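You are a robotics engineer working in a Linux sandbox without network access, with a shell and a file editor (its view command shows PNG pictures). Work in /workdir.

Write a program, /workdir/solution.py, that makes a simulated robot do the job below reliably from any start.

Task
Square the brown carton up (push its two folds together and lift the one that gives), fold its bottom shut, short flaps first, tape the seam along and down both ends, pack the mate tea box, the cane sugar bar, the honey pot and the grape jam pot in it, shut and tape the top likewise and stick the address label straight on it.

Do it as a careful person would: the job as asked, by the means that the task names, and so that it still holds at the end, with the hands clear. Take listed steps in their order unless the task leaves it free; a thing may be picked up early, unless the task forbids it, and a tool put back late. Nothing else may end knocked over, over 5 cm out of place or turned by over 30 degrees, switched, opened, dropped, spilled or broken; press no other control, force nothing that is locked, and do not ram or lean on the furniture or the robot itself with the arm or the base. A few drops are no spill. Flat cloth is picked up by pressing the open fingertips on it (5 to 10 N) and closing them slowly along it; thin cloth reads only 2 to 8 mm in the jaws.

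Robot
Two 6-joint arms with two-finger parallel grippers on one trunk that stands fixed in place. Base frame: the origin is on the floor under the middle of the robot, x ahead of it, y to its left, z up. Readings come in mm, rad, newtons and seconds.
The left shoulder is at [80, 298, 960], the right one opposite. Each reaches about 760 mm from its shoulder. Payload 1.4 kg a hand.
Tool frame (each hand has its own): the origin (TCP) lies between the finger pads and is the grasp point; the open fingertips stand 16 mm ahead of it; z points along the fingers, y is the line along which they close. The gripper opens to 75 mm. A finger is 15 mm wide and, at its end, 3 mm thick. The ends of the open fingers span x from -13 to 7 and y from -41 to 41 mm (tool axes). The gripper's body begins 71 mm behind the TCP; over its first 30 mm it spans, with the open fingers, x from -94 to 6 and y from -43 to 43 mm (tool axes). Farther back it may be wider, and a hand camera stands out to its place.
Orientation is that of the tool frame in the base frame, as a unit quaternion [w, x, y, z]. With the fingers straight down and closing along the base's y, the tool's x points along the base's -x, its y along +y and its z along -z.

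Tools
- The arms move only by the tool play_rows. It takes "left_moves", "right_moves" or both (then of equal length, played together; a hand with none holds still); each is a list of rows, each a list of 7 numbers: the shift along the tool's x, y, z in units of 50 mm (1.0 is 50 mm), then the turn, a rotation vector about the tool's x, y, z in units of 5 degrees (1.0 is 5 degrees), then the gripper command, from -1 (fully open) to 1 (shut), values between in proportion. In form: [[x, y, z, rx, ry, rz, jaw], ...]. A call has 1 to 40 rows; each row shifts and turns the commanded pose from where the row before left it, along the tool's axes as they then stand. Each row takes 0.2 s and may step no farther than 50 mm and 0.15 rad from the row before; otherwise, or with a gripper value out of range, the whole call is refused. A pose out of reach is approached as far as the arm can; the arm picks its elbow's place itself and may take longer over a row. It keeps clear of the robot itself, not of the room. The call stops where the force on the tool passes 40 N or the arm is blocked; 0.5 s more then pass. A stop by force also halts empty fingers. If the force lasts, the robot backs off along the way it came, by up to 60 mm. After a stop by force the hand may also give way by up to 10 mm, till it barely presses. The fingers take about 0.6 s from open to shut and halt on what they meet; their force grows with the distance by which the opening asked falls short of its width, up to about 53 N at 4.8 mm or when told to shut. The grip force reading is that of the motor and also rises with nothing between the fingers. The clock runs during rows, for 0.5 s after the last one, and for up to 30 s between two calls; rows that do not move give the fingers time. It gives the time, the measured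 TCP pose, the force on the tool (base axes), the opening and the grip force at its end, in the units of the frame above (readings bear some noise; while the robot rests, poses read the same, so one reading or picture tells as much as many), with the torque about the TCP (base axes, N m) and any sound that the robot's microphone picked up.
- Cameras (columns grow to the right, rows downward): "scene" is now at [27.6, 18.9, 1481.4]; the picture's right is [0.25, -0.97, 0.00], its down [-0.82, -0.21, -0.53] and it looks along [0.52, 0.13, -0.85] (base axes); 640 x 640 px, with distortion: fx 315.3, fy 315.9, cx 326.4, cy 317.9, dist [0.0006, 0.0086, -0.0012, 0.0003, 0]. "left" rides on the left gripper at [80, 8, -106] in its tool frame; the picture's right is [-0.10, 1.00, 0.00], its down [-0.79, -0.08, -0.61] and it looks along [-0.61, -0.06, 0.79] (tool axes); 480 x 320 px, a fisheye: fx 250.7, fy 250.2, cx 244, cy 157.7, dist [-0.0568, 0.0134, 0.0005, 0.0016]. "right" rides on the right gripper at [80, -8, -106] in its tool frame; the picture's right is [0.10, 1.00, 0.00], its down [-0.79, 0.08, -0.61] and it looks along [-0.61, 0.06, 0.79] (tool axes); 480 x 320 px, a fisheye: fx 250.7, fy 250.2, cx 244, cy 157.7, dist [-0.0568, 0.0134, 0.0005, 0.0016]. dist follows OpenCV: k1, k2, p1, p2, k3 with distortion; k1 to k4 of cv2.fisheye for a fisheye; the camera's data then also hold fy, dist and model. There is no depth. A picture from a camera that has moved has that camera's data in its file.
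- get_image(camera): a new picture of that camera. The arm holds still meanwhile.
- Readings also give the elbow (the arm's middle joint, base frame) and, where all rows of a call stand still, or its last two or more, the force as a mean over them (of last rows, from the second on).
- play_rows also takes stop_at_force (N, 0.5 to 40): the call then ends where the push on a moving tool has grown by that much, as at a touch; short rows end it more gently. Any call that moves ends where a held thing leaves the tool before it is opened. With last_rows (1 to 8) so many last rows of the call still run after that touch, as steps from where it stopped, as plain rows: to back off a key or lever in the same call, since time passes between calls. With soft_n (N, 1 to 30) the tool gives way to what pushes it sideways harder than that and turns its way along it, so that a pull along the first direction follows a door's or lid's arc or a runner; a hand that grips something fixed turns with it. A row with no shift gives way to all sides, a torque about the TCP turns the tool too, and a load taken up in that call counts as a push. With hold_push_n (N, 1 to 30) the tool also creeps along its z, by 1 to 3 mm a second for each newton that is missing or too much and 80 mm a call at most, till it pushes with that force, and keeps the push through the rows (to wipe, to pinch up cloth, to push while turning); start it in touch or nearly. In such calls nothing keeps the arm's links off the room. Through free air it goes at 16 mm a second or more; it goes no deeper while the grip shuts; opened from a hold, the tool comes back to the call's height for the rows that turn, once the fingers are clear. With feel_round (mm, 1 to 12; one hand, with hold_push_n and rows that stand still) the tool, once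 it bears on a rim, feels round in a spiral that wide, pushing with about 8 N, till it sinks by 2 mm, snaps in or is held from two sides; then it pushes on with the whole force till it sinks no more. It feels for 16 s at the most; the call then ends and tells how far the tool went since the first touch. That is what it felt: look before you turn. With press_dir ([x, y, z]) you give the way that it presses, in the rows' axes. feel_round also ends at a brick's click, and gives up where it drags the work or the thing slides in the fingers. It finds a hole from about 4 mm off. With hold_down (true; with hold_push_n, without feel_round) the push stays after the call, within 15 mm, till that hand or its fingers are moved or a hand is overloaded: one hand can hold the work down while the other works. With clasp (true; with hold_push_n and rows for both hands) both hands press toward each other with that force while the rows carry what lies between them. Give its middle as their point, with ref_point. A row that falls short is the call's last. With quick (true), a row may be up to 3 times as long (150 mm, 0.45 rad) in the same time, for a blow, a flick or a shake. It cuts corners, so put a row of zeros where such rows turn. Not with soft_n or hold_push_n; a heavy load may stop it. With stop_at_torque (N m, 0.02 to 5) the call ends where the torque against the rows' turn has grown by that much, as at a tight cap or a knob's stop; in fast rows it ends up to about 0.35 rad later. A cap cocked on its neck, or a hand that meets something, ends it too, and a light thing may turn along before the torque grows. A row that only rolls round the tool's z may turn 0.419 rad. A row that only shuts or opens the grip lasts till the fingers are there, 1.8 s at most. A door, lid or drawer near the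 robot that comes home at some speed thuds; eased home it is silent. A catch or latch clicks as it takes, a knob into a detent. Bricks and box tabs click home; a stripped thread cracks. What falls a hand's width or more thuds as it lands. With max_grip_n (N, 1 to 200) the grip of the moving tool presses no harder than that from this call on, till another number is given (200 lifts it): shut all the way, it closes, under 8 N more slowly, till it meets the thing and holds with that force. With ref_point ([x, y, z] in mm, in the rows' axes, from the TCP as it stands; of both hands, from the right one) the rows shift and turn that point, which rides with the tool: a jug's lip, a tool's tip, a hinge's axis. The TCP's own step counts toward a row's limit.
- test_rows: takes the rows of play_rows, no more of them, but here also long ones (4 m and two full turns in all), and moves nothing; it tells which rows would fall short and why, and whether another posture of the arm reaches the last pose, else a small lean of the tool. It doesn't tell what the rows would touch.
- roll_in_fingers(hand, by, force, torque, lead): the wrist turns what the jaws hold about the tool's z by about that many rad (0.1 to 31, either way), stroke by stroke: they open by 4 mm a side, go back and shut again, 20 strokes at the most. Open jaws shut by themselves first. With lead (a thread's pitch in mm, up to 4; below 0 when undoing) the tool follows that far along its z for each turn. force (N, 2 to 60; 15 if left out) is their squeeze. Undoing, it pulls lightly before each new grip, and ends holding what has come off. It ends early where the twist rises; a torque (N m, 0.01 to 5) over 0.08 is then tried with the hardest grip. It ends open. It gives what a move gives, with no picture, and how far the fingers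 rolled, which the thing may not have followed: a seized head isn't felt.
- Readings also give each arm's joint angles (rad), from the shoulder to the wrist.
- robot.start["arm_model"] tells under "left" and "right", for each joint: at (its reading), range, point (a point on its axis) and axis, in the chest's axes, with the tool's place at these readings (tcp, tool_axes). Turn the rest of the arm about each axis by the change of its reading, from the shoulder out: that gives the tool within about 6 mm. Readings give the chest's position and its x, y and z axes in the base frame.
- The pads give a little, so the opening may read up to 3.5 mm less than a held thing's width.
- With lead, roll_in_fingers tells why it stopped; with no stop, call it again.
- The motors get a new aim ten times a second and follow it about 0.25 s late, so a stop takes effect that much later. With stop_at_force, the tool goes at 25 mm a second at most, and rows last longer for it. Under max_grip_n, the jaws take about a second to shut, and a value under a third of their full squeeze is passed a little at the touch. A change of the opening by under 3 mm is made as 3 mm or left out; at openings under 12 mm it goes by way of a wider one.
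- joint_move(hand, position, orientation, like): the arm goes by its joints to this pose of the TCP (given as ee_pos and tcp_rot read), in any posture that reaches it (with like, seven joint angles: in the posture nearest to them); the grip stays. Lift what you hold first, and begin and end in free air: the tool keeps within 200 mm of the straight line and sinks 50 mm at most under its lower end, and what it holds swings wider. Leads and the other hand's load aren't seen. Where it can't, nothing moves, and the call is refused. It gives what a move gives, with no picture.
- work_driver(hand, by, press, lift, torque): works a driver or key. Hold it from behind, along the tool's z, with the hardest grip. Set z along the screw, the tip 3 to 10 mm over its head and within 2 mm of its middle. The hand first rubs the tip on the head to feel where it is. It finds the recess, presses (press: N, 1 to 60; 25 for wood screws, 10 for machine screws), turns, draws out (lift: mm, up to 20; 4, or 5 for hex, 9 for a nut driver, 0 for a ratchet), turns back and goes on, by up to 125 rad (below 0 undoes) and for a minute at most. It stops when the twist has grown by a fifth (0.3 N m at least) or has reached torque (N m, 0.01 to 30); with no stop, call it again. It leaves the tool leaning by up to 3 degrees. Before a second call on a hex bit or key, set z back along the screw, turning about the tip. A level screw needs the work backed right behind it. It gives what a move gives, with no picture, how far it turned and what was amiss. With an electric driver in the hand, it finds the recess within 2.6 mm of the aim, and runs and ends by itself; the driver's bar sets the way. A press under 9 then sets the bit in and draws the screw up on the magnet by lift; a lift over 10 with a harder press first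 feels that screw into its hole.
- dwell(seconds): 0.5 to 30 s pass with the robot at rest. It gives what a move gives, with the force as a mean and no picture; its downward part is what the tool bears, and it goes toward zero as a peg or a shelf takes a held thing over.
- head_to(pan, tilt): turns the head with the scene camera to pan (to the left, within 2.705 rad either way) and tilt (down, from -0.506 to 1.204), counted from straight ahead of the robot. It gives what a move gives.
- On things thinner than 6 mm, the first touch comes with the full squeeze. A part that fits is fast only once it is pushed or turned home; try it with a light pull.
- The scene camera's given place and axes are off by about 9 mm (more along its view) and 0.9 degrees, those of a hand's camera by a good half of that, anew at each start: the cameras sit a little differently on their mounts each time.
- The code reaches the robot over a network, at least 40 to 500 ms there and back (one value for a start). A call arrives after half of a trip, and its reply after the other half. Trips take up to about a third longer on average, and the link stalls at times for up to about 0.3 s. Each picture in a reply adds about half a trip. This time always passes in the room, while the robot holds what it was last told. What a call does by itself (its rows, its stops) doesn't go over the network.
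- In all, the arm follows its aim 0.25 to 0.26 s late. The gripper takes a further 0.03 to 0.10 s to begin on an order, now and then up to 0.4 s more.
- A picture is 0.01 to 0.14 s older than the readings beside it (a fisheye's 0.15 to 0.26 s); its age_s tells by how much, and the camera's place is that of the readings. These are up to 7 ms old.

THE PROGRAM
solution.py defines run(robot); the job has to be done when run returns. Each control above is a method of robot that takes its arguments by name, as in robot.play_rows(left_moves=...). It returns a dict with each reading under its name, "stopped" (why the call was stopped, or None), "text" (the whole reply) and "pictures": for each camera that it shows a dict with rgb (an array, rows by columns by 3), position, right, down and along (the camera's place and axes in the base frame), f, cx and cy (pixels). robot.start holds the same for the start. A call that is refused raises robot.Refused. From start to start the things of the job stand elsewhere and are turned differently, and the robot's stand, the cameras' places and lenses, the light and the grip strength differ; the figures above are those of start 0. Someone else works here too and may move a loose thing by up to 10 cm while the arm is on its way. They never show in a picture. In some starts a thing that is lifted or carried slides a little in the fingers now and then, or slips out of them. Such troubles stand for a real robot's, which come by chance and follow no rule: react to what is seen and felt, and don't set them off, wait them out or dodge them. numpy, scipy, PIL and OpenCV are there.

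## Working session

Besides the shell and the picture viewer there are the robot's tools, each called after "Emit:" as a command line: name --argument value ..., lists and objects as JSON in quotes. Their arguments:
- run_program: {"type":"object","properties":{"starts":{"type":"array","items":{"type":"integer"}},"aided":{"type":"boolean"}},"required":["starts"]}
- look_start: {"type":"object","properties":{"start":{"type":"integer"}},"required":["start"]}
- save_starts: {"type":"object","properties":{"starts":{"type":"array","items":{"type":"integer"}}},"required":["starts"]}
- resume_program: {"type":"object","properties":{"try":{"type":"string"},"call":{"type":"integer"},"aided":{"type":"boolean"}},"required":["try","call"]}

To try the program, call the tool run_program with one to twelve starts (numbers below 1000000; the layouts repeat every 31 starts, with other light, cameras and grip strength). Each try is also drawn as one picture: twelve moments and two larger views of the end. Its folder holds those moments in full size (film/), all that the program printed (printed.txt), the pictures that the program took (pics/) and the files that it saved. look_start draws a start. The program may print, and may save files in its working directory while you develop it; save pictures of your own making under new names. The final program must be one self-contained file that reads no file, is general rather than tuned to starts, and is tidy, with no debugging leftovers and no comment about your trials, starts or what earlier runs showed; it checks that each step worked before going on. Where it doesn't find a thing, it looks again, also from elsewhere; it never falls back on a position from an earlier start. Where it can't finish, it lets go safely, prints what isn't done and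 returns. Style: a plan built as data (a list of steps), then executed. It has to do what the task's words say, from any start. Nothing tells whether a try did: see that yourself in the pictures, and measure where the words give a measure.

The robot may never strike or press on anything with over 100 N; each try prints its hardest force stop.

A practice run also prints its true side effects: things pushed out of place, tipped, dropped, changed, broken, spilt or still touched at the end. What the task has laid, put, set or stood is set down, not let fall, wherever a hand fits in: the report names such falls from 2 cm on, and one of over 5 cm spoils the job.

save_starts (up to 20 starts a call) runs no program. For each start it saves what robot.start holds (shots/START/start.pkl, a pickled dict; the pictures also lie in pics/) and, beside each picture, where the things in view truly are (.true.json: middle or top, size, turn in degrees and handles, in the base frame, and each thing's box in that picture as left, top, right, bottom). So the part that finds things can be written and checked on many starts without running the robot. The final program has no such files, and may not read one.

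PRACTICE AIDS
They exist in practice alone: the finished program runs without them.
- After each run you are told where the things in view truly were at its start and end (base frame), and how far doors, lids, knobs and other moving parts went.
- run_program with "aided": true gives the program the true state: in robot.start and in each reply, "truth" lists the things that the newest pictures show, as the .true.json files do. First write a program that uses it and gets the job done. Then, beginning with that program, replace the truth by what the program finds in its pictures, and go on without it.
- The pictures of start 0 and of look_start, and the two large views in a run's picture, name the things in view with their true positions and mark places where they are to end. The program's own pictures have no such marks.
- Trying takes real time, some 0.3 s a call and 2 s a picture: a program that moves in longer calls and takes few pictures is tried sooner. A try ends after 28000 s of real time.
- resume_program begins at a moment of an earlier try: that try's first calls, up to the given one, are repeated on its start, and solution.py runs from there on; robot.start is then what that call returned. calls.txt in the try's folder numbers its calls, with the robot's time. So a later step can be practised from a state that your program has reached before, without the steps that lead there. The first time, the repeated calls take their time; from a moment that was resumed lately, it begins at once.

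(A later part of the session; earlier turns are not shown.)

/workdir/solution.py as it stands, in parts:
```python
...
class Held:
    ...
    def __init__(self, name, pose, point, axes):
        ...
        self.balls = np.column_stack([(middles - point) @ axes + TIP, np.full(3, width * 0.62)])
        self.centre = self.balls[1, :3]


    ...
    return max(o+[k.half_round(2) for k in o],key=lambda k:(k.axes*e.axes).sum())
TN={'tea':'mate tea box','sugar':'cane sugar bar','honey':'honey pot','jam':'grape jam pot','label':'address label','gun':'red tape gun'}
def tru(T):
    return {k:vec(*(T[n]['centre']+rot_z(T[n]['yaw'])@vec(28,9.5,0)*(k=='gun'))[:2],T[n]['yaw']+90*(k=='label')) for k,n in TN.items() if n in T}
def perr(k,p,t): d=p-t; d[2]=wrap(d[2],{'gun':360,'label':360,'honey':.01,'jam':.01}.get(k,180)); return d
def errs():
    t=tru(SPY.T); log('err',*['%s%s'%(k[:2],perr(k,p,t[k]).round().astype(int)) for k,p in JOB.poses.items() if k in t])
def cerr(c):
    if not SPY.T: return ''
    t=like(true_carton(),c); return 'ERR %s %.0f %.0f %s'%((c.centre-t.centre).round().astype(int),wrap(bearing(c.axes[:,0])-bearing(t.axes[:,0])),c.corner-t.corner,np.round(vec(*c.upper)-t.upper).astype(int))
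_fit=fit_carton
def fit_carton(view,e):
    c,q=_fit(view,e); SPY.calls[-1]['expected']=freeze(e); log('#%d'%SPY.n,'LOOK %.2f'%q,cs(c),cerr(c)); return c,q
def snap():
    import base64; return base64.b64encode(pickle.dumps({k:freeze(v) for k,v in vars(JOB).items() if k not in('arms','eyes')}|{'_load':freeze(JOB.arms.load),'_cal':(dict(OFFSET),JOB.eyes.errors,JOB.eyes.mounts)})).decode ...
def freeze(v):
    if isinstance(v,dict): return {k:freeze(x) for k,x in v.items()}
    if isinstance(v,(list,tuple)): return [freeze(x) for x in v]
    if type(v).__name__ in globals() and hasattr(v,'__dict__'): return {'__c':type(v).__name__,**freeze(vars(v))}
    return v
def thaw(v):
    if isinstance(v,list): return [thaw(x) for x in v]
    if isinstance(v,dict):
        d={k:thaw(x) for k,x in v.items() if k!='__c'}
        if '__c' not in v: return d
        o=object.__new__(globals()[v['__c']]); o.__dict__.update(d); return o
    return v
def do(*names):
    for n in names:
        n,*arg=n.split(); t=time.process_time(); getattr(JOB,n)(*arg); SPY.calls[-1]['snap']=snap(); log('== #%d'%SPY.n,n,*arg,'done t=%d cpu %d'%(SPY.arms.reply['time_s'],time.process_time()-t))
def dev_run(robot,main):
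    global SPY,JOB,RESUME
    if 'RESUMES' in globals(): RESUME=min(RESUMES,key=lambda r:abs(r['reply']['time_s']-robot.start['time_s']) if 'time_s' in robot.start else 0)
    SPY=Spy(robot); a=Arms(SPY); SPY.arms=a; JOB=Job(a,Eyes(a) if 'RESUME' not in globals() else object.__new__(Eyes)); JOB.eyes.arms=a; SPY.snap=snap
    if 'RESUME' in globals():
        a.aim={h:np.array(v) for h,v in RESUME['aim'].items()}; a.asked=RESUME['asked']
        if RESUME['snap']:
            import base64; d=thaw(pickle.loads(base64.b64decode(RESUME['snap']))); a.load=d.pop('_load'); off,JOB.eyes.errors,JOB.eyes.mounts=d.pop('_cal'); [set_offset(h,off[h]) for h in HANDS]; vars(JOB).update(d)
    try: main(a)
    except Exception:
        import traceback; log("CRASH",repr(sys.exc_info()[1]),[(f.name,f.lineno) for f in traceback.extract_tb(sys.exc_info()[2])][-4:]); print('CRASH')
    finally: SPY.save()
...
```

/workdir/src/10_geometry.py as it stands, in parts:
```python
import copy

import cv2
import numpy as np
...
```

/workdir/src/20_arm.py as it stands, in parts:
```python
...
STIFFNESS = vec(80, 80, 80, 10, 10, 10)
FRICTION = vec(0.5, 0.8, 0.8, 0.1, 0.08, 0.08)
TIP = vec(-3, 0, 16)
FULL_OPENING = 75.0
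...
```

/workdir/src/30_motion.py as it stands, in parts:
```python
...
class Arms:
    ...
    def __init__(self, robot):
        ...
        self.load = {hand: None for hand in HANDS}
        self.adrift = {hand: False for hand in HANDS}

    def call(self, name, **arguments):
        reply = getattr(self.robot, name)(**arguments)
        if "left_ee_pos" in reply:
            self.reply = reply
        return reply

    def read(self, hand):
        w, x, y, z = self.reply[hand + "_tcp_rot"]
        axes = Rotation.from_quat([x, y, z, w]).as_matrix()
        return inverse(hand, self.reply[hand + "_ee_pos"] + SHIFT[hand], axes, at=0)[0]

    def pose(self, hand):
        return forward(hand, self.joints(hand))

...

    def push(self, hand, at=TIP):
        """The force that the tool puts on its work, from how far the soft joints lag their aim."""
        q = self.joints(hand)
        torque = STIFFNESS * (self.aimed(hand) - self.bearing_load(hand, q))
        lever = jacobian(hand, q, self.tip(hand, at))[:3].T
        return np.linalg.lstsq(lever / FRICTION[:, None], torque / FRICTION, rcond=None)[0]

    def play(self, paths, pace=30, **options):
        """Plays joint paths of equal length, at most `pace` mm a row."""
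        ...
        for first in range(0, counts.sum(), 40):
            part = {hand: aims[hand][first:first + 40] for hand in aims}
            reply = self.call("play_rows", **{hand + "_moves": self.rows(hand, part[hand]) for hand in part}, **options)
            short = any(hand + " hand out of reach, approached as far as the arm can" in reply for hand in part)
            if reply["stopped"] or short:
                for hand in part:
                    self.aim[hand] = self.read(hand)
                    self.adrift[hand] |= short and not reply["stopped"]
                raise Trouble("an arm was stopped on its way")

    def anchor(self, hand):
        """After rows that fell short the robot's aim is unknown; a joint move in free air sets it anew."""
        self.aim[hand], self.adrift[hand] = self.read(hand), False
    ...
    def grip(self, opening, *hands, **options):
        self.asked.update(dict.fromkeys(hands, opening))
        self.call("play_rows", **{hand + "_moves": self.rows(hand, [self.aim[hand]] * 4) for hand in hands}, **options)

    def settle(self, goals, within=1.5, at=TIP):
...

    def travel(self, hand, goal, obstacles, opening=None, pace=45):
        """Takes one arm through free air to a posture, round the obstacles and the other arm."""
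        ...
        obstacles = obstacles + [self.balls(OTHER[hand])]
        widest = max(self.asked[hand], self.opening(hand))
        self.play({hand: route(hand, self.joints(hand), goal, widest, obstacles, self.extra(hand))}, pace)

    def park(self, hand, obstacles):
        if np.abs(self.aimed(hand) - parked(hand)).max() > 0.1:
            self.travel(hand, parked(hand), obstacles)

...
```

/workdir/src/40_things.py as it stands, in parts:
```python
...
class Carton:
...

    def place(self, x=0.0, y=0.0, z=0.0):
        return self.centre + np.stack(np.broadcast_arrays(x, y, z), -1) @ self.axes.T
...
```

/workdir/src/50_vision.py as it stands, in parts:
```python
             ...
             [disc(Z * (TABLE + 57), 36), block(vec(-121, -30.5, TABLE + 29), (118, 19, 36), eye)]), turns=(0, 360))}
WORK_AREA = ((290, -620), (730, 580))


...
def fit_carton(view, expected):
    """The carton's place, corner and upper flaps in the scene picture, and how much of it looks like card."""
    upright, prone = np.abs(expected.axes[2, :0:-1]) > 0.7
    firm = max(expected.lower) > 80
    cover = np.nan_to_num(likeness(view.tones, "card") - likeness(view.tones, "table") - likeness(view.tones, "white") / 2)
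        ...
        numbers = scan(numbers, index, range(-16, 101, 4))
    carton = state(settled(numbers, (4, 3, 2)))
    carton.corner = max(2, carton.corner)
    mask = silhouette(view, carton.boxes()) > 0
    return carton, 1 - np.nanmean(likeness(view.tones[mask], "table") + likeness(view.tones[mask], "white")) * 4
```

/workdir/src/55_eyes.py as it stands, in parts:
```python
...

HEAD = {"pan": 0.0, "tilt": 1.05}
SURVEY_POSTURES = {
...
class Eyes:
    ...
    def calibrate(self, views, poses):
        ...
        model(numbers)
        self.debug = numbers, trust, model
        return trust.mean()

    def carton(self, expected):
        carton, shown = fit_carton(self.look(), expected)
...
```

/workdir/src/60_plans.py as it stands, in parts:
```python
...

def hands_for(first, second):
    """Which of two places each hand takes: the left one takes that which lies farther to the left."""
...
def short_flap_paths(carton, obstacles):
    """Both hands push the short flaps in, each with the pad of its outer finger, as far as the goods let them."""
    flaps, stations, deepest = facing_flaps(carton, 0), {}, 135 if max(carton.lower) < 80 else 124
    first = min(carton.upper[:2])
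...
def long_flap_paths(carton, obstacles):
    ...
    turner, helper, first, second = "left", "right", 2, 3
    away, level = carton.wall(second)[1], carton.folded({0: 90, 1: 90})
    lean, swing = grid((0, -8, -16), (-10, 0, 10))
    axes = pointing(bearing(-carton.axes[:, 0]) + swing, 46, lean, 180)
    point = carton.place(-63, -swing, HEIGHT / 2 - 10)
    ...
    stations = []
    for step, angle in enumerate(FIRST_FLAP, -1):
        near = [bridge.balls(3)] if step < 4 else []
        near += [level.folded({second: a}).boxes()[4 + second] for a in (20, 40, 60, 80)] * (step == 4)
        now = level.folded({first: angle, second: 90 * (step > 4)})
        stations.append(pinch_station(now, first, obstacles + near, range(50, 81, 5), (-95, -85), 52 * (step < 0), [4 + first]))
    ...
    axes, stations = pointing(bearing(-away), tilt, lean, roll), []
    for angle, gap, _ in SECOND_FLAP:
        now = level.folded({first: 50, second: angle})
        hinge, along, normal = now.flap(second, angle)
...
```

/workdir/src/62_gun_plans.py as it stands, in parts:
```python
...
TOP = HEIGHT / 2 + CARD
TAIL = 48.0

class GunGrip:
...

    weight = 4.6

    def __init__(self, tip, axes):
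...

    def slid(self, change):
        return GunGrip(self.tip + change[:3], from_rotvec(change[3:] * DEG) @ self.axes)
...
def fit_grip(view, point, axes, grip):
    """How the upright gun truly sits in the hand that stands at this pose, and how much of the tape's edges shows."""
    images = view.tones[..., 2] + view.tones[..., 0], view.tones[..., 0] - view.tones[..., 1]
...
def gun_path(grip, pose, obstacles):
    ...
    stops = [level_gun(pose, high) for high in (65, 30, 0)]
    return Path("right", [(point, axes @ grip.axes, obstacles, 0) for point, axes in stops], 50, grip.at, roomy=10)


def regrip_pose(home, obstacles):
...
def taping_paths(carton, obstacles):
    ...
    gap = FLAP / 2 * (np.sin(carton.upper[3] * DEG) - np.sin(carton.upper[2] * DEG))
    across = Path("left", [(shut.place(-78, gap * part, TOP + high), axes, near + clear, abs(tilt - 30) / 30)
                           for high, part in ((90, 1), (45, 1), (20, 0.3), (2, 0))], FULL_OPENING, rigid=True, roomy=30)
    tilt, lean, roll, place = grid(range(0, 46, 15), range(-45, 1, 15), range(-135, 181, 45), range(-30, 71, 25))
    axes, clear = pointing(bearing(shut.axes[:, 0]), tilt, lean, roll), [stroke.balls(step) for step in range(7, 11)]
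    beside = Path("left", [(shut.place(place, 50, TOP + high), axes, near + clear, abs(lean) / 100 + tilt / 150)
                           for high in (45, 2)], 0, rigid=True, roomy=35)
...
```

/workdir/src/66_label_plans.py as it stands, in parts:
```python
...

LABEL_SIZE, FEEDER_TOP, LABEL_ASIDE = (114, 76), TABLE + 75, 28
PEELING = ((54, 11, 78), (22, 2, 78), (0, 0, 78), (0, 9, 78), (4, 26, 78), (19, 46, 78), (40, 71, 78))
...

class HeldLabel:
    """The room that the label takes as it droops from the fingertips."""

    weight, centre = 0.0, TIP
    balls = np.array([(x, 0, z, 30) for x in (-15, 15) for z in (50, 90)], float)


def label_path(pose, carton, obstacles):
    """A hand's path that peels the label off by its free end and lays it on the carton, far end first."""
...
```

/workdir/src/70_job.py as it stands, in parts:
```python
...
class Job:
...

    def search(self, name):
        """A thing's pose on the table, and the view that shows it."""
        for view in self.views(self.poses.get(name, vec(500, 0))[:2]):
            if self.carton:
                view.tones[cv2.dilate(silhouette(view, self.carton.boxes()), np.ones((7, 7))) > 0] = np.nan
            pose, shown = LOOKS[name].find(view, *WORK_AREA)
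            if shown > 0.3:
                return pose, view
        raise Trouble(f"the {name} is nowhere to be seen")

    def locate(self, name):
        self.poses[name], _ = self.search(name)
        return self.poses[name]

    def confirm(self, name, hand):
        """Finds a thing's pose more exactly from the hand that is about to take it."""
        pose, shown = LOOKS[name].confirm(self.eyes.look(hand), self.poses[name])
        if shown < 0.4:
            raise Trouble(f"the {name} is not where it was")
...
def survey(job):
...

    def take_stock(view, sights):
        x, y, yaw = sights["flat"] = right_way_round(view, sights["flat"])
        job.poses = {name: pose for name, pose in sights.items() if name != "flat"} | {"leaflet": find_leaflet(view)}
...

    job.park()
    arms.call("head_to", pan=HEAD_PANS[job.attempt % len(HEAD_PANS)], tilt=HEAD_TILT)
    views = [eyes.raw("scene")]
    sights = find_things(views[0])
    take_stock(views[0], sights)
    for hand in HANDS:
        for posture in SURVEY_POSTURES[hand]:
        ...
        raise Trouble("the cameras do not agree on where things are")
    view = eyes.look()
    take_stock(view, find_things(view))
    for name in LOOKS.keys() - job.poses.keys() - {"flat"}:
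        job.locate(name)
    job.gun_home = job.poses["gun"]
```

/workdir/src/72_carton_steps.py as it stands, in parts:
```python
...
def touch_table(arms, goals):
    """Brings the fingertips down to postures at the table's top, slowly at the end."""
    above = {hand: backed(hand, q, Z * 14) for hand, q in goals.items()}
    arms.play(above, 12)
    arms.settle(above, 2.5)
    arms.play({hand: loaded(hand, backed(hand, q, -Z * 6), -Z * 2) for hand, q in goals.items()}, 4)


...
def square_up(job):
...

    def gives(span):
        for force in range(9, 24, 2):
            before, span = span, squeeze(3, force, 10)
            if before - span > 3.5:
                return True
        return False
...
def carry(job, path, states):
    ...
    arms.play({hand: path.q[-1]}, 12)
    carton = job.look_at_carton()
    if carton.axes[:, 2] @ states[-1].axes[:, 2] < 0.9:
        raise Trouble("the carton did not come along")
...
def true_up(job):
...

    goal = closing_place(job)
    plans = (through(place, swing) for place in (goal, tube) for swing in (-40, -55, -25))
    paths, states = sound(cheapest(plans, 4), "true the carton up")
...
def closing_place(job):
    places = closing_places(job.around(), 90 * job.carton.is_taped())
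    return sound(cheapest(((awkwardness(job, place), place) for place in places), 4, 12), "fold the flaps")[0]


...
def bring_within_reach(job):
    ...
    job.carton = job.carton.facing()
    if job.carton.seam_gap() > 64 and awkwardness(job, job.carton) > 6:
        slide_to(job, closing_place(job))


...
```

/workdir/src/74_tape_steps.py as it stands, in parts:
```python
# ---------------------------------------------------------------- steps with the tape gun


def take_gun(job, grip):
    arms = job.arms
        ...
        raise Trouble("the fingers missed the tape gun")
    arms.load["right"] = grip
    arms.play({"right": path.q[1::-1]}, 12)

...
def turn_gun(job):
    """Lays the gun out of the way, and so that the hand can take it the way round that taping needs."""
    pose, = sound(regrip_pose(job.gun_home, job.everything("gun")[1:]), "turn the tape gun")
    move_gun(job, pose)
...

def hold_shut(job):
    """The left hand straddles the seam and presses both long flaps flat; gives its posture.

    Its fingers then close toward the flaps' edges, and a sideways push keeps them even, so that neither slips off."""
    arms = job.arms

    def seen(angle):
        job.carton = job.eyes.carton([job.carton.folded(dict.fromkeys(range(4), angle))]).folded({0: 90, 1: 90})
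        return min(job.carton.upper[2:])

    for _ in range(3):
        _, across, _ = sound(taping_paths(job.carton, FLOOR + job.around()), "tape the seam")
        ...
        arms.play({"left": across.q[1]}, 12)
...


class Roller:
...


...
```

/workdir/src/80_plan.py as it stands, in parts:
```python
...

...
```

```bash
cd /workdir; python3 - <<'E'
import re
def sub(f,a,b,n=1):
    s=open('src/'+f).read(); assert s.count(a)>=1,(f,a); open('src/'+f,'w').write(s.replace(a,b) if n==0 else s.replace(a,b,n))
sub('10_geometry.py','import copy\n','import copy\nfrom functools import partial\n')
# motion
sub('30_motion.py','''        self.adrift = {hand: False for hand in HANDS}

    def call(self, name, **arguments):
        reply = getattr(self.robot, name)(**arguments)
        if "left_ee_pos" in reply:
            self.reply = reply
        return reply
''','''        self.adrift = {hand: False for hand in HANDS}
        self.heard = ""

    def call(self, name, **arguments):
        reply = getattr(self.robot, name)(**arguments)
        if "left_ee_pos" in reply:
            self.reply = reply
        self.heard += reply.get("heard", "")
        return reply

    def sounds(self):
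        """What was heard since this was last asked."""
        heard, self.heard = self.heard, ""
        return heard
''')
sub('30_motion.py','''    def push(self, hand, at=TIP):
        """The force that the tool puts on its work, from how far the soft joints lag their aim."""
        q = self.joints(hand)
        torque = STIFFNESS * (self.aimed(hand) - self.bearing_load(hand, q))
        lever = jacobian(hand, q, self.tip(hand, at))[:3].T
        return np.linalg.lstsq(lever / FRICTION[:, None], torque / FRICTION, rcond=None)[0]

''','')
sub('20_arm.py','FRICTION = vec(0.5, 0.8, 0.8, 0.1, 0.08, 0.08)\n','')
sub('30_motion.py','def travel(self, hand, goal, obstacles, opening=None, pace=45):','def travel(self, hand, goal, obstacles, opening=None, pace=45, trailing=None):')
sub('30_motion.py','''        widest = max(self.asked[hand], self.opening(hand))
        self.play({hand: route(hand, self.joints(hand), goal, widest, obstacles, self.extra(hand))}, pace)

    def park(self, hand, obstacles):
        if np.abs(self.aimed(hand) - parked(hand)).max() > 0.1:
''','''        widest, extra = max(self.asked[hand], self.opening(hand)), self.extra(hand) if trailing is None else trailing
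        self.play({hand: route(hand, self.joints(hand), goal, widest, obstacles, extra)}, pace)

    def is_parked(self, hand):
        return np.abs(self.joints(hand) - parked(hand)).max() < 0.12

    def park(self, hand, obstacles):
        if not self.is_parked(hand):
''')
sub('30_motion.py','''        self.call("play_rows", **{hand + "_moves": self.rows(hand, [self.aim[hand]] * 4) for hand in hands}, **options)
''','''        self.send({hand: [self.aim[hand]] * 4 for hand in hands}, **options)
''')
sub('30_motion.py','''            part = {hand: aims[hand][first:first + 40] for hand in aims}
            reply = self.call("play_rows", **{hand + "_moves": self.rows(hand, part[hand]) for hand in part}, **options)
            short = any(hand + " hand out of reach, approached as far as the arm can" in reply for hand in part)
            if reply["stopped"] or short:
                for hand in part:
                    self.aim[hand] = self.read(hand)
                    self.adrift[hand] |= short and not reply["stopped"]
                raise Trouble("an arm was stopped on its way")
''','''            self.send({hand: aims[hand][first:first + 40] for hand in aims})

    def send(self, aims, **options):
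        before = dict(self.aim)
        try:
            reply = self.call("play_rows", **{hand + "_moves": self.rows(hand, aims[hand]) for hand in aims}, **options)
        except Trouble:
            self.aim = before
            raise
        short = any(hand + " hand out of reach, approached as far as the arm can" in reply for hand in aims)
        if reply["stopped"] or short:
            for hand in aims:
                self.aim[hand], self.adrift[hand] = self.read(hand), True
            raise Trouble(reply["stopped"] or "a pose was out of reach")
''')
sub('30_motion.py','def play(self, paths, pace=30, **options):','def play(self, paths, pace=30):')
sub('30_motion.py','''        reply = getattr(self.robot, name)(**arguments)
''','''        try:
            reply = getattr(self.robot, name)(**arguments)
        except self.robot.Refused as refusal:
            raise Trouble(f"the robot refused a move ({refusal})") from None
''')
sub('30_motion.py','"""After rows that fell short the robot\'s aim is unknown; a joint move in free air sets it anew."""','"""After a stop the robot\'s aim is uncertain; a joint move in free air sets it anew."""')
# things
sub('40_things.py','''    def place(self, x=0.0''','''    def is_taped(self):
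        """Whether its lower end is shut."""
        return max(self.lower) > 80

    def seam_gap(self):
        return WIDTH - FLAP * np.sin(vec(*self.upper[2:]) * DEG).sum()

    def place(self, x=0.0''')
sub('60_plans.py','135 if max(carton.lower) < 80 else 124','124 if carton.is_taped() else 135')
sub('50_vision.py','firm = max(expected.lower) > 80','firm = expected.is_taped()')
# long flaps from their present angles
sub('60_plans.py','''    for step, angle in enumerate(FIRST_FLAP, -1):
        near = [bridge.balls(3)] if step < 4 else []''','''    for step, angle in enumerate(np.maximum(FIRST_FLAP, begun[first]), -1):
        near = [bridge.balls(3)] if step < 4 else []''')
sub('60_plans.py','''    away, level = carton.wall(second)[1], carton.folded({0: 90, 1: 90})
''','''    away, level = carton.wall(second)[1], carton.folded({0: 90, 1: 90})
    begun = [angle * (angle > 8) for angle in carton.upper]
''')
sub('60_plans.py','now = level.folded({first: angle, second: 90 * (step > 4)})','now = level.folded({first: angle, second: 90 if step > 4 else begun[second]})')
sub('60_plans.py','''    for angle, gap, _ in SECOND_FLAP:
''','''    stops = [(max(angle, begun[second]), gap, force) for angle, gap, force in SECOND_FLAP]
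    for angle, gap, _ in stops:
''')
sub('60_plans.py','''roomy=10)
    return effort([bridge, turn, push])''','''roomy=10)
    push.stops = stops
    return effort([bridge, turn, push])''')
sub('60_plans.py','''def hands_for(first''','''def vantage_path(hand, mount, spot, obstacles):
    """A posture from which the hand's camera, at its place and attitude on the hand, looks down on a spot."""
    sight, (head, tilt) = mount[1][:, 2], grid(range(-180, 180, 20), (0, 15, 30))
    axes = pointing(head, tilt) @ from_rotvec(unit(np.cross(sight, Z)) * np.arccos(sight[2]))
    return Path(hand, [(vec(*spot, TABLE) - axes @ sight * 330, axes, obstacles, tilt / 30)], FULL_OPENING, mount[0])


def hands_for(first''')
# gun
sub('62_gun_plans.py','TAIL = 48.0','TAIL, HOLD_PLACE = 48.0, -78.0')
sub('62_gun_plans.py','    weight = 4.6\n','    name, weight = "gun", 4.6\n')
sub('62_gun_plans.py','''    def slid(self''','''    def is_held(self, opening):
        return 17 < opening < 27

    def slid(self''')
sub('62_gun_plans.py','''(shut.place(-78, gap * part, TOP + high), axes, near + clear, abs(tilt - 30) / 30)
                           for high, part in ((90, 1), (45, 1), (20, 0.3), (2, 0))], FULL_OPENING, rigid=True, roomy=30)''',
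'''(shut.place(HOLD_PLACE, gap * part, TOP + high), axes, near + clear, abs(tilt - 30) / 30)
                           for high, part in ((95, 1), (66, 1), (34, 0.9), (20, 0.2), (6, 0))], FULL_OPENING, rigid=True, roomy=30)''')
sub('62_gun_plans.py','abs(lean) / 100 + tilt / 150','abs(lean) / 80 + tilt / 50')
# goods
sub('64_goods_plans.py','''        self.centre = self.balls[1, :3]
''','''        self.name, self.width, self.centre, self.way_back = name, width, self.balls[1, :3], None

    def is_held(self, opening):
        return self.width - 8 < opening < self.width + 5
''')
sub('76_goods_steps.py','''        arms.settle({hand: q}, 2.5)
        if arms.tip(hand)[2] > place_of(hand, q)[2] + 8:
            raise Trouble(f"the {held.name} met something on its way down")
''','''        if arms.tip(hand)[2] > place_of(hand, q)[2] + 18:
            raise Trouble(f"the {held.name} met something on its way down")
        arms.settle({hand: q}, 2.5)
''')
sub('76_goods_steps.py','path.q[[4, 6, 7, 9]]','path.q[4:]')
# label
sub('66_label_plans.py','''

class HeldLabel:
    """The room that the label takes as it droops from the fingertips."""

    weight, centre = 0.0, TIP
    balls = np.array([(x, 0, z, 30) for x in (-15, 15) for z in (50, 90)], float)
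''','''DROOPING_LABEL = np.array([(x, 0, z, 30) for x in (-15, 15) for z in (50, 90)], float)
''')
sub('78_label_steps.py','LABEL_BALLS','DROOPING_LABEL')
sub('66_label_plans.py','LABEL_SIZE, FEEDER_TOP, LABEL_ASIDE = (114, 76), TABLE + 75, 28','FEEDER_TOP, LABEL_ASIDE = TABLE + 75, 28')
# vision
sub('50_vision.py','''WORK_AREA = ((290, -620), (730, 580))
''','''STUCK_LABEL = Look("white", "card", (114, 76, 107), lambda eye: oblong(Z * (TABLE + 107), 114, 76))
WORK_AREA = ((290, -620), (730, 580))


def find_things(view, names, carton=None):
    """The poses of those of the named things that show in the view, beside the carton."""
    if carton:
        view.tones[cv2.dilate(silhouette(view, carton.boxes()), np.ones((7, 7))) > 0] = np.nan
    sights = {name: LOOKS[name].find(view, *WORK_AREA) for name in LOOKS if name in names}
    return {name: pose for name, (pose, shown) in sights.items() if shown > 0.3}
''')
sub('50_vision.py','''    carton = state(settled(numbers, (4, 3, 2)))
    carton.corner = max(2, carton.corner)
    mask = silhouette(view, carton.boxes()) > 0
    return carton, 1 - np.nanmean(likeness(view.tones[mask], "table") + likeness(view.tones[mask], "white")) * 4''',
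'''    numbers = settled(numbers, (4, 3, 2))
    carton = state(np.r_[numbers[:3], max(2, numbers[3]), numbers[4:]])
    inside = view.tones[silhouette(view, carton.boxes()) > 0]
    return evidence(numbers), 1 - np.nanmean(likeness(inside, "table") + likeness(inside, "white")) * 4, carton''')
sub('50_vision.py','"""The carton\'s place, corner and upper flaps in the scene picture, and how much of it looks like card."""',
'"""Fits the carton\'s place, corner and upper flaps; gives the evidence, how much of it looks like card, and the fit."""')
sub('55_eyes.py','HEAD = {"pan": 0.0, "tilt": 1.05}','HEAD_PANS, HEAD_TILT = (0.0, 0.25, -0.25), 1.05')
sub('55_eyes.py','        self.debug = numbers, trust, model\n','')
s=open('src/55_eyes.py').read(); s=s[:s.index('    def carton(self')]+'''    def carton(self, guesses):
        """The carton as the likeliest of the guesses has it, about where that stands or else where most card shows."""
        view = self.look()
        middle = LOOKS["flat"].spot(view, *WORK_AREA)
        elsewhere = [guess.but(centre=vec(*middle, guess.centre[2]), axes=rot_z(turn) @ guess.axes)
                     for guess in guesses for turn in (0, 65, -65)]
        for tries in (guesses, elsewhere):
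            _, shown, carton = max((fit_carton(view, guess) for guess in tries), key=lambda fit: fit[0])
            if shown > 0.6:
                return carton
        raise Trouble("the carton is not to be seen as it should stand")


'''; open('src/55_eyes.py','w').write(s)
# job
sub('70_job.py','''    def search(self, name):
        """A thing's pose on the table, and the view that shows it."""
        for view in self.views(self.poses.get(name, vec(500, 0))[:2]):
            if self.carton:
                view.tones[cv2.dilate(silhouette(view, self.carton.boxes()), np.ones((7, 7))) > 0] = np.nan
            pose, shown = LOOKS[name].find(view, *WORK_AREA)
            if shown > 0.3:
                return pose, view
        raise Trouble(f"the {name} is nowhere to be seen")

    def locate(self, name):
        self.poses[name], _ = self.search(name)
        return self.poses[name]
''','''    def locate(self, name):
        for view in self.views(self.poses.get(name, vec(500, 0))[:2]):
            sights = find_things(view, [name], self.carton)
            if sights:
                self.poses |= sights
                return sights[name]
        raise Trouble(f"the {name} is nowhere to be seen")
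''')
sub('70_job.py','''    def take_stock(view, sights):
''','''    def take_stock(view):
        sights = find_things(view, LOOKS)
        if "flat" not in sights:
            raise Trouble("the flat carton is not to be seen")
''')
sub('70_job.py','''yaw, 2)

    job.park()''','''yaw, 2)
        return sights

    job.park()''')
sub('70_job.py','''    sights = find_things(views[0])
    take_stock(views[0], sights)
''','''    sights = take_stock(views[0])
''')
sub('70_job.py','''    view = eyes.look()
    take_stock(view, find_things(view))
    for name in LOOKS.keys() - job.poses.keys() - {"flat"}:
        job.locate(name)
    job.gun_home = job.poses["gun"]
''','''    for name in sorted(LOOKS.keys() - take_stock(eyes.look()).keys()):
        job.locate(name)
''')
sub('74_tape_steps.py','''    arms.load["right"] = grip
''','''    arms.load["right"], job.gun_home = grip, job.poses["gun"] if job.gun_home is None else job.gun_home
''')
sub('74_tape_steps.py','regrip_pose(job.gun_home,','regrip_pose(job.poses["gun"],')
sub('80_plan.py','''    if job.carton:
        job.look_at_carton()
        view = job.eyes.look()
        job.poses |= {name: pose for name, pose in find_things(view, job.carton).items() if name in job.poses}
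''','''    if job.carton and job.label_on is None:
        job.look_at_carton()
        job.poses |= find_things(job.eyes.look(), job.poses, job.carton)
''')
sub('78_label_steps.py','''    carton = job.look_at_carton()
    if abs(find_label_on_carton(job)[2] - bearing(carton.axes[:, 0])) > 10:''','''    if abs(find_label_on_carton(job)[2] - bearing(job.carton.axes[:, 0])) > 10:''')
sub('72_carton_steps.py','''    above = {hand: backed(hand, q, Z * 14) for hand, q in goals.items()}
    arms.play(above, 12)
    arms.settle(above, 2.5)
    arms.play({hand: loaded(hand, backed(hand, q, -Z * 6), -Z * 2) for hand, q in goals.items()}, 4)
''','''    above, below = ({hand: backed(hand, q, Z * (TABLE + high - place_of(hand, q)[2])) for hand, q in goals.items()}
                    for high in (18, -1))
    arms.play(above, 12)
    arms.settle(above, 2.5)
    arms.play({hand: loaded(hand, q, -Z * 2) for hand, q in below.items()}, 4)
''')
sub('72_carton_steps.py','''    def gives(span):
        for force in range(9, 24, 2):
            before, span = span, squeeze(3, force, 10)
            if before - span > 3.5:
''','''    def gives(first):
        span = first
        for force in range(9, 24, 2):
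            before, span = span, squeeze(3, force, 10)
            if before - span > 3.5 or first - span > 18:
''')
sub('72_carton_steps.py','''    return sound(cheapest(((awkwardness(job, place), place) for place in places), 4, 12), "fold the flaps")[0]
''','''    return cheapest(((awkwardness(job, place), place) for place in places), 4, 12)
''')
sub('72_carton_steps.py','    goal = closing_place(job)\n','    goal, = sound(closing_place(job), "fold the flaps")\n')
sub('72_carton_steps.py','''    if job.carton.seam_gap() > 64 and awkwardness(job, job.carton) > 6:
        slide_to(job, closing_place(job))
''','''    here = awkwardness(job, job.carton) if job.carton.seam_gap() > 64 else 0
    if here > 4.5:
        there, place = closing_place(job)
        if there < here - 2:
            slide_to(job, place)
''')
E
cat > dev/harness.py <<'EOF'


# ---- dev harness (not in the final program)
import pickle, sys, time, traceback, base64
np.set_printoptions(precision=1,suppress=True,linewidth=170)
OUT=open('out.txt','w')
def log(*a): print(*a,file=OUT,flush=True)
FRICTION = vec(0.5, 0.8, 0.8, 0.1, 0.08, 0.08)
def _push(self, hand, at=TIP):
    q = self.joints(hand)
    torque = STIFFNESS * (self.aimed(hand) - self.bearing_load(hand, q))
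    lever = jacobian(hand, q, self.tip(hand, at))[:3].T
    return np.linalg.lstsq(lever / FRICTION[:, None], torque / FRICTION, rcond=None)[0]
Arms.push=_push
class Spy:
    def __init__(s,robot):
        s.r=robot; s.Refused=robot.Refused; s.start=robot.start; s.T={}; s.n=0; s.calls=[]; s.arms=None; s.snap=None; s.note(robot.start)
        if 'RESUME' in globals(): s.n=RESUME['n']; s.T=RESUME['T']; s.start=dict(RESUME['reply'])
    def note(s,r):
        for t in r.get('truth',[]):
            o=s.T.get(t['name'])
            if o and 'carton' not in t['name'] and 'gun' not in t['name'] and 'centre' in t and t['centre'][2]<790 and np.linalg.norm(np.subtract(t['centre'],o['centre']))>7: log('#%d MOVED'%s.n,t['name'],np.round(o['centre']),'->',np.round(t['centre']),t.get('tilt'),'since',o['n'])
        for t in r.get('truth',[]): s.T[t['name'].replace('brown carton ','')]=dict(t,n=s.n)
    def __getattr__(s,name):
        def f(**kw):
            r=getattr(s.r,name)(**kw); s.n+=1; s.note(r); a=s.arms
            last=r if 'left_ee_pos' in r else a.reply
            s.calls.append(dict(n=s.n,name=name,kw=kw if name!='play_rows' else list(kw),T=dict(s.T),pictures=r.get('pictures'),truth=r.get('truth'),aim=dict(a.aim),asked=dict(a.asked),
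                reply={k:v for k,v in last.items() if k not in('text','pictures','truth')},snap=s.snap and s.snap(),where=[f.name for f in traceback.extract_stack()[-7:-1]]))
            if r.get('stopped'): log('#%d STOP'%s.n,r['stopped'][:200])
            if 'thud' in r.get('heard',''): log('#%d HEARD'%s.n,r['heard'])
            for k in r:
                if 'out of reach' in k: log('#%d SHORT'%s.n,k[:5],r[k][:120])
            return r
        return f
    def save(s): pickle.dump(dict(start=s.r.start,log=s.calls),open('log.pkl','wb'))
def pic(c): return SPY.arms.call('get_image',camera=c)['pictures'][c]
EOF
python3 - <<'E'
import re
s=open('/workdir/bak_src_2/../dev/harness.py').read()
E
git -C /workdir status 2>/dev/null | head -1; grep -n "def true_carton" solution.py
```

```text
2155:def true_carton(T=None):
```

```bash
cd /workdir; python3 - <<'E'
import re
old=open('solution.py').read(); old=old[old.index('# ---- dev harness'):]
def fn(name):
    m=re.search(r'^def %s\(.*?(?=^\S)'%name,old,re.S|re.M); return m.group(0)
h=open('dev/harness.py').read()
for n in ('true_carton','cs','like','tru','perr','cerr','freeze','thaw'): h+=fn(n)
h+='''TN={'tea':'mate tea box','sugar':'cane sugar bar','honey':'honey pot','jam':'grape jam pot','label':'address label','gun':'red tape gun'}
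def I(v): return str(np.round(v).astype(int)).replace('[ ','[')
def hands_rel(c):
    a=SPY.arms; return ' '.join('%s%s F%s w%.0f'%(h[0],I((a.tip(h)-c.centre)@c.axes),I(a.push(h)@c.axes),a.opening(h)) for h in HANDS if not a.is_parked(h))
def rel(say=''):
    pic('scene'); c=like(true_carton(),JOB.carton); log('#%d'%SPY.n,say,cs(c),hands_rel(c))
_fit=fit_carton; FITS=[]
def fit_carton(view,e):
    r=_fit(view,e); SPY.calls[-1].setdefault('expected',[]).append(freeze(e)); FITS.append('%.0f/%.2f'%r[:2]); return r
_carton=Eyes.carton
def _c(self,g):
    FITS.clear()
    try: c=_carton(self,g)
    except Trouble: log('#%d'%SPY.n,'LOOK FAILED',*FITS,SPY.T and cs(true_carton())); raise
    log('#%d'%SPY.n,'LOOK',*FITS,cs(c),cerr(c),hands_rel(c)); return c
Eyes.carton=_c
_cal=Eyes.calibrate
def _k(self,*a): t=_cal(self,*a); log('calibrated %.2f'%t); return t
Eyes.calibrate=_k
def _wrap_look(kind):
    f=getattr(Look,kind)
    def g(self,view,*a):
        pose,shown=f(self,view,*a); name=([k for k,v in LOOKS.items() if v is self]+['stuck'])[0]; t=tru(SPY.T); tn='label' if name=='stuck' else name
        log('#%d'%SPY.n,kind,name,view.camera,I(pose),'%.2f'%shown,I(perr(tn,pose,t[tn])) if tn in t else ''); return pose,shown
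    setattr(Look,kind,g)
_wrap_look('find'); _wrap_look('confirm')
_fg=fit_grip
def fit_grip(view,p,A,grip):
    g,s=_fg(view,p,A,grip); log('#%d'%SPY.n,'GRIP %.2f'%s,(g.tip-grip.tip).round(1),(to_rotvec(g.axes@grip.axes.T)/DEG).round(1)); return g,s
_to=Roller.to
def _t(self,x,z,pitch,push=vec(0,0,0)):
    a=self.arms; n=SPY.n
    try: _to(self,x,z,pitch,push)
    finally:
        at=a.load['right'].at; log('#%d'%SPY.n,'roll',I([x,z,pitch]),I((a.tip('right',at)-self.carton.centre)@self.carton.axes),I(a.push('right',at)@self.carton.axes),a.reply.get('heard',''),'lag%.0f'%norm(place_of('left',a.aimed('left'))-a.tip('left')) if self.hold else '')
Roller.to=_t
_pack=pack
def pack(job,name):
    new=name not in job.packed; _pack(job,name)
    if new and SPY.T:
        t=SPY.T[TN[name]]; c=like(true_carton(),job.carton); log('packed',name,I((t['centre']-c.centre)@c.axes),round(wrap(t['yaw']-bearing(c.axes[:,0]),180)),t.get('tilt'),t['n'])
for _,st in PLAN:
    for k,s_ in enumerate(st):
        if isinstance(s_,partial): st[k]=partial(pack,**s_.keywords)
def snap():
    return base64.b64encode(pickle.dumps({k:freeze(v) for k,v in vars(JOB).items() if k not in('arms','eyes')}|{'_load':freeze(JOB.arms.load),'_cal':(dict(OFFSET),JOB.eyes.errors,JOB.eyes.mounts)})).decode()
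def succeeds(job,steps,what):
    try:
        for step in steps:
            t,n=time.process_time(),SPY.n; step(job)
            if SPY.n>n: SPY.calls[-1]['snap']=snap(); log('== #%d'%SPY.n,getattr(step,'__name__','pack'),'done t=%d cpu %d'%(SPY.arms.reply['time_s'],time.process_time()-t))
    except Exception as e:
        log('#%d'%SPY.n,'TROUBLE' if isinstance(e,Trouble) else 'CRASH',what+':',e,[(f.name,f.lineno) for f in traceback.extract_tb(sys.exc_info()[2])][-4:]); print('Trouble',what,e); SPY.save()
        return False
    return True
def stages(first=0,last=99,attempts=ATTEMPTS,skip=0):
    """runs PLAN[first:last]; skip = steps left out of the first stage at its first attempt"""
    job=JOB
    for number,(what,steps) in list(enumerate(PLAN))[first:last]:
        for job.attempt in range(attempts):
            if succeeds(job,[free_hands,take_stock_again]+steps if job.attempt else steps[skip*(number==first):],what): break
        else:
            succeeds(job,[free_hands],'free the hands'); log('GAVE UP',what); return
    log('FINISHED')
def dev_run(robot,main):
    global SPY,JOB,RESUME
    if 'RESUMES' in globals(): RESUME=min(RESUMES,key=lambda r:abs(r['reply']['time_s']-robot.start['time_s']) if 'time_s' in robot.start else 0)
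    SPY=Spy(robot); a=Arms(SPY); SPY.arms=a; JOB=Job(a,Eyes(a) if 'RESUME' not in globals() else object.__new__(Eyes)); JOB.eyes.arms=a; SPY.snap=snap
    if 'RESUME' in globals():
        a.aim={h:np.array(v) for h,v in RESUME['aim'].items()}; a.asked=RESUME['asked']
        if RESUME['snap']:
            d=thaw(pickle.loads(base64.b64decode(RESUME['snap']))); a.load=d.pop('_load'); off,JOB.eyes.errors,JOB.eyes.mounts=d.pop('_cal'); [set_offset(h,off[h]) for h in HANDS]; vars(JOB).update(d)
    try: main(a)
    except Exception:
        log("CRASH",repr(sys.exc_info()[1]),[(f.name,f.lineno) for f in traceback.extract_tb(sys.exc_info()[2])][-4:]); print('CRASH')
    finally: SPY.save()
def run(robot): dev_run(robot,main)
'''
open('dev/harness.py','w').write(h)
E
python3 dev/res.py 96_1 208 > dev/_r.py; dev/mk.sh dev/_r.py <<'EOF'
def main(a):
    JOB.carton=JOB.carton.facing()
    stages(5,6,2,skip=2)
EOF
python3 -m pyflakes solution.py 2>/dev/null | head
```

```text
15:50:27
```

Emit:
resume_program --try "096_start1" --call 208 --aided true

```text
start 1: the program ran to its end; ended at 549 s after 54 calls; force stops 0; side effects: none; picture: runs/101_start1/film.png
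truly, at the start (base frame, mm): mate tea box middle [411.0, 175.0, 761.0], turned 154.0 degrees; brown carton inside top [393.0, -9.0, 818.0], turned -93.0 degrees; cane sugar bar middle [467.0, 360.0, 758.0], turned -156.0 degrees; honey pot middle [390.0, -347.0, 763.0], turned -122.0 degrees; grape jam pot middle [509.0, -345.0, 763.0], turned 87.0 degrees; address label middle [577.0, 238.0, 815.0], turned -81.0 degrees; brown carton back bottom flap middle [340.0, -156.0, 751.0], turned to 0.0 degrees (shut 90.0, open 0.0); brown carton left bottom flap middle [355.0, 28.0, 748.0], turned to 0.0 degrees (shut 90.0, open 0.0); brown carton front bottom flap middle [349.0, -7.0, 742.0], turned to 0.0 degrees (shut 90.0, open 0.0); brown carton back wall middle [429.0, -162.0, 751.0], turned to 178.0 degrees (shut 90.0, open 0.0); brown carton left wall middle [440.0, 23.0, 748.0], turned to 2.0 degrees (shut 90.0, open 0.0); brown carton back top flap middle [518.0, -167.0, 751.0], turned to 0.0 degrees (shut 90.0, open 0.0); brown carton left top flap middle [525.0, 18.0, 748.0], turned to 0.0 degrees (shut 90.0, open 0.0); brown carton front top flap middle [527.0, -17.0, 742.0], turned to 0.0 degrees (shut 90.0, open 0.0); label feeder middle [602.0, 242.0, 777.0], turned -81.0 degrees
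truly, at the end (base frame, mm): brown carton middle [418.0, -37.0, 866.0], turned -23.0 degrees; mate tea box middle [431.0, 478.0, 761.0], turned -154.0 degrees; cane sugar bar middle [467.0, 360.0, 758.0], turned -156.0 degrees; honey pot middle [412.0, -473.0, 763.0], turned -164.0 degrees; grape jam pot middle [509.0, -345.0, 763.0], turned 87.0 degrees; address label middle [577.0, 238.0, 815.0], turned -81.0 degrees; brown carton left wall middle [347.0, 78.0, 866.0], turned to 88.5 degrees (shut 90.0, open 0.0); brown carton left bottom flap middle [382.0, 62.0, 914.0], turned to 88.2 degrees (shut 90.0, open 0.0); brown carton back bottom flap middle [471.0, 78.0, 944.0], turned to 45.3 degrees (shut 90.0, open 0.0); brown carton back wall middle [482.0, 103.0, 866.0], turned to 91.5 degrees (shut 90.0, open 0.0)
truly, parts that move: brown carton back bottom flap turns from 90 (shut) to 0 (open) degrees: 0 at the start, 0 to 79.6 on the way, 45.3 at the end; brown carton left bottom flap turns from 90 (shut) to 0 (open) degrees: 0 at the start, 0 to 89.6 on the way, 88.2 at the end; brown carton front bottom flap turns from 90 (shut) to 0 (open) degrees: 0 at the start, 0 to 89 on the way, 52.3 at the end; brown carton back wall turns from 90 (shut) to 0 (open) degrees: 178 at the start, 90.3 to 178 on the way, 91.5 at the end; brown carton left wall turns from 90 (shut) to 0 (open) degrees: 2 at the start, 2 to 89.7 on the way, 88.5 at the end; brown carton back top flap turns from 90 (shut) to 0 (open) degrees: 0 at the start, -4.3 to 1.4 on the way, 0.4 at the end; brown carton left top flap turns from 90 (shut) to 0 (open) degrees: 0 at the start, 0 to 0.1 on the way, 0.1 at the end; brown carton front top flap turns from 90 (shut) to 0 (open) degrees: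 0 at the start, 0 to 7.7 on the way, 1.1 at the end
solution.py:1506: RuntimeWarning: invalid value encountered in arccos
  lowest = bearing(eye - middle) + np.arccos(radius / norm((eye - middle)[:2])) / DEG
Trouble tape the bottom cannot convert float NaN to integer
Trouble tape the bottom the gun is nowhere to be seen
```

```bash
cd /workdir; W=230 dev/o.sh 1 60
```

```text
--- runs/101_start1
#217 LOOK 204/0.96 C[448 8 868] yaw -26 up [0 0 57] corner 89 U[96 92 63 71] ERR [-3 2 1] -0 -1 [7 3 -1 -14] l[-77 17 62] F[4 -2 -16] w75
#224 LOOK 224/0.92 C[443 -5 868] yaw -25 up [0 0 57] corner 89 U[96 100 78 78] ERR [-3 2 1] -0 0 [7 11 -1 -4] l[-76 23 58] F[3 -4 -15] w47
#226 CRASH tape the bottom: cannot convert float NaN to integer [('fit_grip', 2542), ('fit_grip', 1516), ('tape_edges', 1508), ('line', 806)]
#231 HEARD thud
== #234 free_hands done t=473 cpu 0
#235 LOOK 370/0.98 C[370 22 868] yaw -32 up [0 0 57] corner 89 U[91 86 45 54] ERR [1 2 1] -1 0 [3 -3 -1 2] 
#236 find tea scene [430 481 25] 0.79 [-1 3 -1]
#236 find sugar scene [468 364 24] 0.89 [1 4 0]
#236 find honey scene [408 -474 0] 0.82 [-4 -1 0]
#236 find jam scene [505 -345 0] 0.88 [-4 0 0]
#236 find label scene [577 240 9] 0.87 [0 2 0]
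== #236 take_stock_again done t=473 cpu 4
#246 LOOK 350/0.97 350/0.97 C[451 35 868] yaw -24 up [0 0 57] corner 88 U[82 87 45 51] ERR [1 1 1] -1 -1 [-6 -1 0 -1] 
== #246 turn_for_taping done t=504 cpu 5
#247 find gun scene [571 -311 119] 0.14 [-61 -198 -174]
#249 find gun right [440 -147 163] 0.05 [-135 56 52]
#252 find gun left [641 88 112] 0.00 [66 291 2]
#255 find gun right [582 -367 219] 0.09 [7 -164 108]
#258 find gun left [665 468 300] 0.00 [90 671 -171]
#258 TROUBLE tape the bottom: the gun is nowhere to be seen [('succeeds', 2563), ('ready_gun', 2096), ('locate', 1747)]
== #262 free_hands done t=548 cpu 0
GAVE UP tape the bottom
```

```bash
cd /workdir; python3 - <<'E'
import sys; sys.path.insert(0,'dev')
from lib import *
L=RUN(101); e=[x for x in L if x['n']==225][0]; d=SNAP(e); g=d['_load']['right']; print({k:np.round(v,1) for k,v in vars(g).items() if k!='balls'}); print(TAPING_GRIP.tip,TAPING_GRIP.at)
e=[x for x in L if x['n']==226][0]; v,a,d=view_of(e); p,A=a.pose('right'); print(TAPING_GRIP.tip + TAPING_GRIP.axes @ ((v.position - p) @ A - TIP)); print(fit_grip(v,p,A,TAPING_GRIP)[1])
E
```

```text
{'tip': array([-181. ,   34.5,  -16. ]), 'axes': array([[ 1. ,  0. ,  0.2],
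       [ 0. , -1. ,  0. ],
       [ 0.2,  0. , -1. ]]), 'at': array([178. ,  34.5,  31.7]), 'centre': array([ 59.9, -20.5,  10.8])}
[-181.    34.5  -16. ] [178.   34.5  31.7]
[-118.5   39.5  120.2]<string>:1506: RuntimeWarning: invalid value encountered in arccos
Traceback (most recent call last):
  File "<stdin>", line 4, in <module>
  File "<string>", line 1516, in fit_grip
  File "<string>", line 1508, in tape_edges
  File "<string>", line 806, in line
ValueError: cannot convert float NaN to integer
```

```bash
cd /workdir; python3 - <<'E'
def sub(f,a,b,n=1):
    s=open('src/'+f).read(); assert s.count(a)>=1,(f,a); open('src/'+f,'w').write(s.replace(a,b,n))
sub('74_tape_steps.py','''    seen, shown = fit_grip(job.eyes.look("right"), *arms.pose("right"), grip)
    arms.load["right"] = seen if shown > 0.2 else grip
''','''    view, arms.load["right"] = job.eyes.look(), grip
    seen, shown = fit_grip(view, *arms.pose("right"), grip)
    if shown > 0.2:
        arms.load["right"] = seen
''')
sub('62_gun_plans.py','"""How the upright gun truly sits in the hand that stands at this pose, and how much of the tape\'s edges shows."""','"""How the scene picture shows the upright gun to sit in a hand at this pose, and how much of the tape\'s edges shows."""')
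sub('62_gun_plans.py','''[(shut.place(HOLD_PLACE, gap * part, TOP + high), axes, near + clear, abs(tilt - 30) / 30)
                           for high, part in ((95, 1), (66, 1), (34, 0.9), (20, 0.2), (6, 0))]''','''[(shut.place(HOLD_PLACE, gap * part, TOP + high), axes, near + clear, abs(tilt - 30) / 30)
                           for high, part in ((95, 1), (64, 1), (50, 1), (2, 0))]''')
s=open('src/74_tape_steps.py').read(); a=s.index('def hold_shut'); b=s.index('class Roller')
s=s[:a]+'''def hold_shut(job):
    """The left hand straddles the seam and presses both long flaps flat; gives its posture.

    The steeper flap shoves the hand aside and so gets steeper still, and therefore the hand is steered against that."""
    arms = job.arms
    for _ in range(3):
        carton = job.carton
        _, across, _ = sound(taping_paths(carton, FLOOR + job.around()), "tape the seam")
        arms.begin({"left": across.q[0]}, job.everything(), min(FULL_OPENING, max(52, carton.seam_gap() + 24)))
        arms.play({"left": across.q[1]}, 12)
        arms.settle({"left": across.q[1]})
        arms.play({"left": across.q[2]}, 8)
        bias = np.clip((carton.upper[2] - carton.upper[3]) / 5, -3, 3)
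        for high, force, opening in HOLDING:
            q = backed("left", across.q[3], carton.axes @ vec(0, bias, high - 2))
            off = (arms.tip("left") - carton.centre) @ carton.axes[:, 1] - bias
            arms.asked["left"] = min(arms.asked["left"], opening)
            arms.play({"left": pressing(carton, q, force, aside=np.clip(-0.2 * off, -0.5 - force / 6, 0.5 + force / 6))}, 6)
            rel('hold')
        job.carton = job.eyes.carton([carton.folded(dict.fromkeys(range(4), 86))]).folded({0: 90, 1: 90})
        off = (arms.tip("left") - job.carton.centre) @ job.carton.axes
        if min(job.carton.upper[2:]) > 70 and abs(off[1]) < 15 and off[2] < TOP + 10:
            return backed("left", across.q[3], job.carton.place(HOLD_PLACE, off[1], TOP + 2) - place_of("left", across.q[3]))
        arms.relax("left")
        arms.shift({"left": Z * 80})
        job.look_at_carton()
    raise Trouble("the long flaps would not stay under the hand")


'''+s[b:]
s=s.replace('''steps with the tape gun

''','''steps with the tape gun

HOLDING = ((44, 1, 75), (38, 2.5, 75), (31, 4.5, 71), (23, 7.5, 64), (14, 11, 57), (5, 14, 52), (2, 15, 52))
''',1)
open('src/74_tape_steps.py','w').write(s)
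E
dev/mk.sh dev/_r.py <<'EOF'
def main(a):
    JOB.carton=JOB.carton.facing()
    stages(5,6,1,skip=2)
EOF
```

```text
15:57:46
```

Emit:
resume_program --try "096_start1" --call 208 --aided true

```text
start 1: the program ran to its end; ended at 537 s after 63 calls; force stops 0; side effects: farm gun is still touched; picture: runs/102_start1/film.png
truly, at the start (base frame, mm): mate tea box middle [411.0, 175.0, 761.0], turned 154.0 degrees; brown carton inside top [393.0, -9.0, 818.0], turned -93.0 degrees; cane sugar bar middle [467.0, 360.0, 758.0], turned -156.0 degrees; honey pot middle [390.0, -347.0, 763.0], turned -122.0 degrees; grape jam pot middle [509.0, -345.0, 763.0], turned 87.0 degrees; address label middle [577.0, 238.0, 815.0], turned -81.0 degrees; brown carton back bottom flap middle [340.0, -156.0, 751.0], turned to 0.0 degrees (shut 90.0, open 0.0); brown carton left bottom flap middle [355.0, 28.0, 748.0], turned to 0.0 degrees (shut 90.0, open 0.0); brown carton front bottom flap middle [349.0, -7.0, 742.0], turned to 0.0 degrees (shut 90.0, open 0.0); brown carton back wall middle [429.0, -162.0, 751.0], turned to 178.0 degrees (shut 90.0, open 0.0); brown carton left wall middle [440.0, 23.0, 748.0], turned to 2.0 degrees (shut 90.0, open 0.0); brown carton back top flap middle [518.0, -167.0, 751.0], turned to 0.0 degrees (shut 90.0, open 0.0); brown carton left top flap middle [525.0, 18.0, 748.0], turned to 0.0 degrees (shut 90.0, open 0.0); brown carton front top flap middle [527.0, -17.0, 742.0], turned to 0.0 degrees (shut 90.0, open 0.0); label feeder middle [602.0, 242.0, 777.0], turned -81.0 degrees
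truly, at the end (base frame, mm): brown carton middle [417.0, -74.0, 866.0], turned -22.0 degrees; mate tea box middle [431.0, 478.0, 761.0], turned -154.0 degrees; brown carton inside top [446.0, -3.0, 911.0], turned -22.0 degrees; cane sugar bar middle [467.0, 360.0, 758.0], turned -156.0 degrees; honey pot middle [412.0, -473.0, 763.0], turned -164.0 degrees; grape jam pot middle [509.0, -345.0, 763.0], turned 87.0 degrees; address label middle [577.0, 238.0, 815.0], turned -81.0 degrees; red tape gun middle [213.0, -428.0, 1024.0], turned 146.0 degrees; brown carton left wall middle [344.0, 40.0, 866.0], turned to 89.4 degrees (shut 90.0, open 0.0)
truly, parts that move: brown carton back bottom flap turns from 90 (shut) to 0 (open) degrees: 0 at the start, 0 to 90.3 on the way, 90.3 at the end; brown carton left bottom flap turns from 90 (shut) to 0 (open) degrees: 0 at the start, 0 to 90 on the way, 90 at the end; brown carton front bottom flap turns from 90 (shut) to 0 (open) degrees: 0 at the start, 0 to 90.3 on the way, 90.3 at the end; brown carton back wall turns from 90 (shut) to 0 (open) degrees: 178 at the start, 90.3 to 178 on the way, 90.6 at the end; brown carton left wall turns from 90 (shut) to 0 (open) degrees: 2 at the start, 2 to 89.7 on the way, 89.4 at the end; brown carton back top flap turns from 90 (shut) to 0 (open) degrees: 0 at the start, -0.8 to 1.4 on the way, -0.7 at the end; brown carton left top flap turns from 90 (shut) to 0 (open) degrees: 0 at the start, 0 to 0 on the way, 0 at the end; brown carton front top flap turns from 90 (shut) to 0 (open) degrees: 0 at the start, 0 to 2.5 on the way, 1.9 at the end
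```

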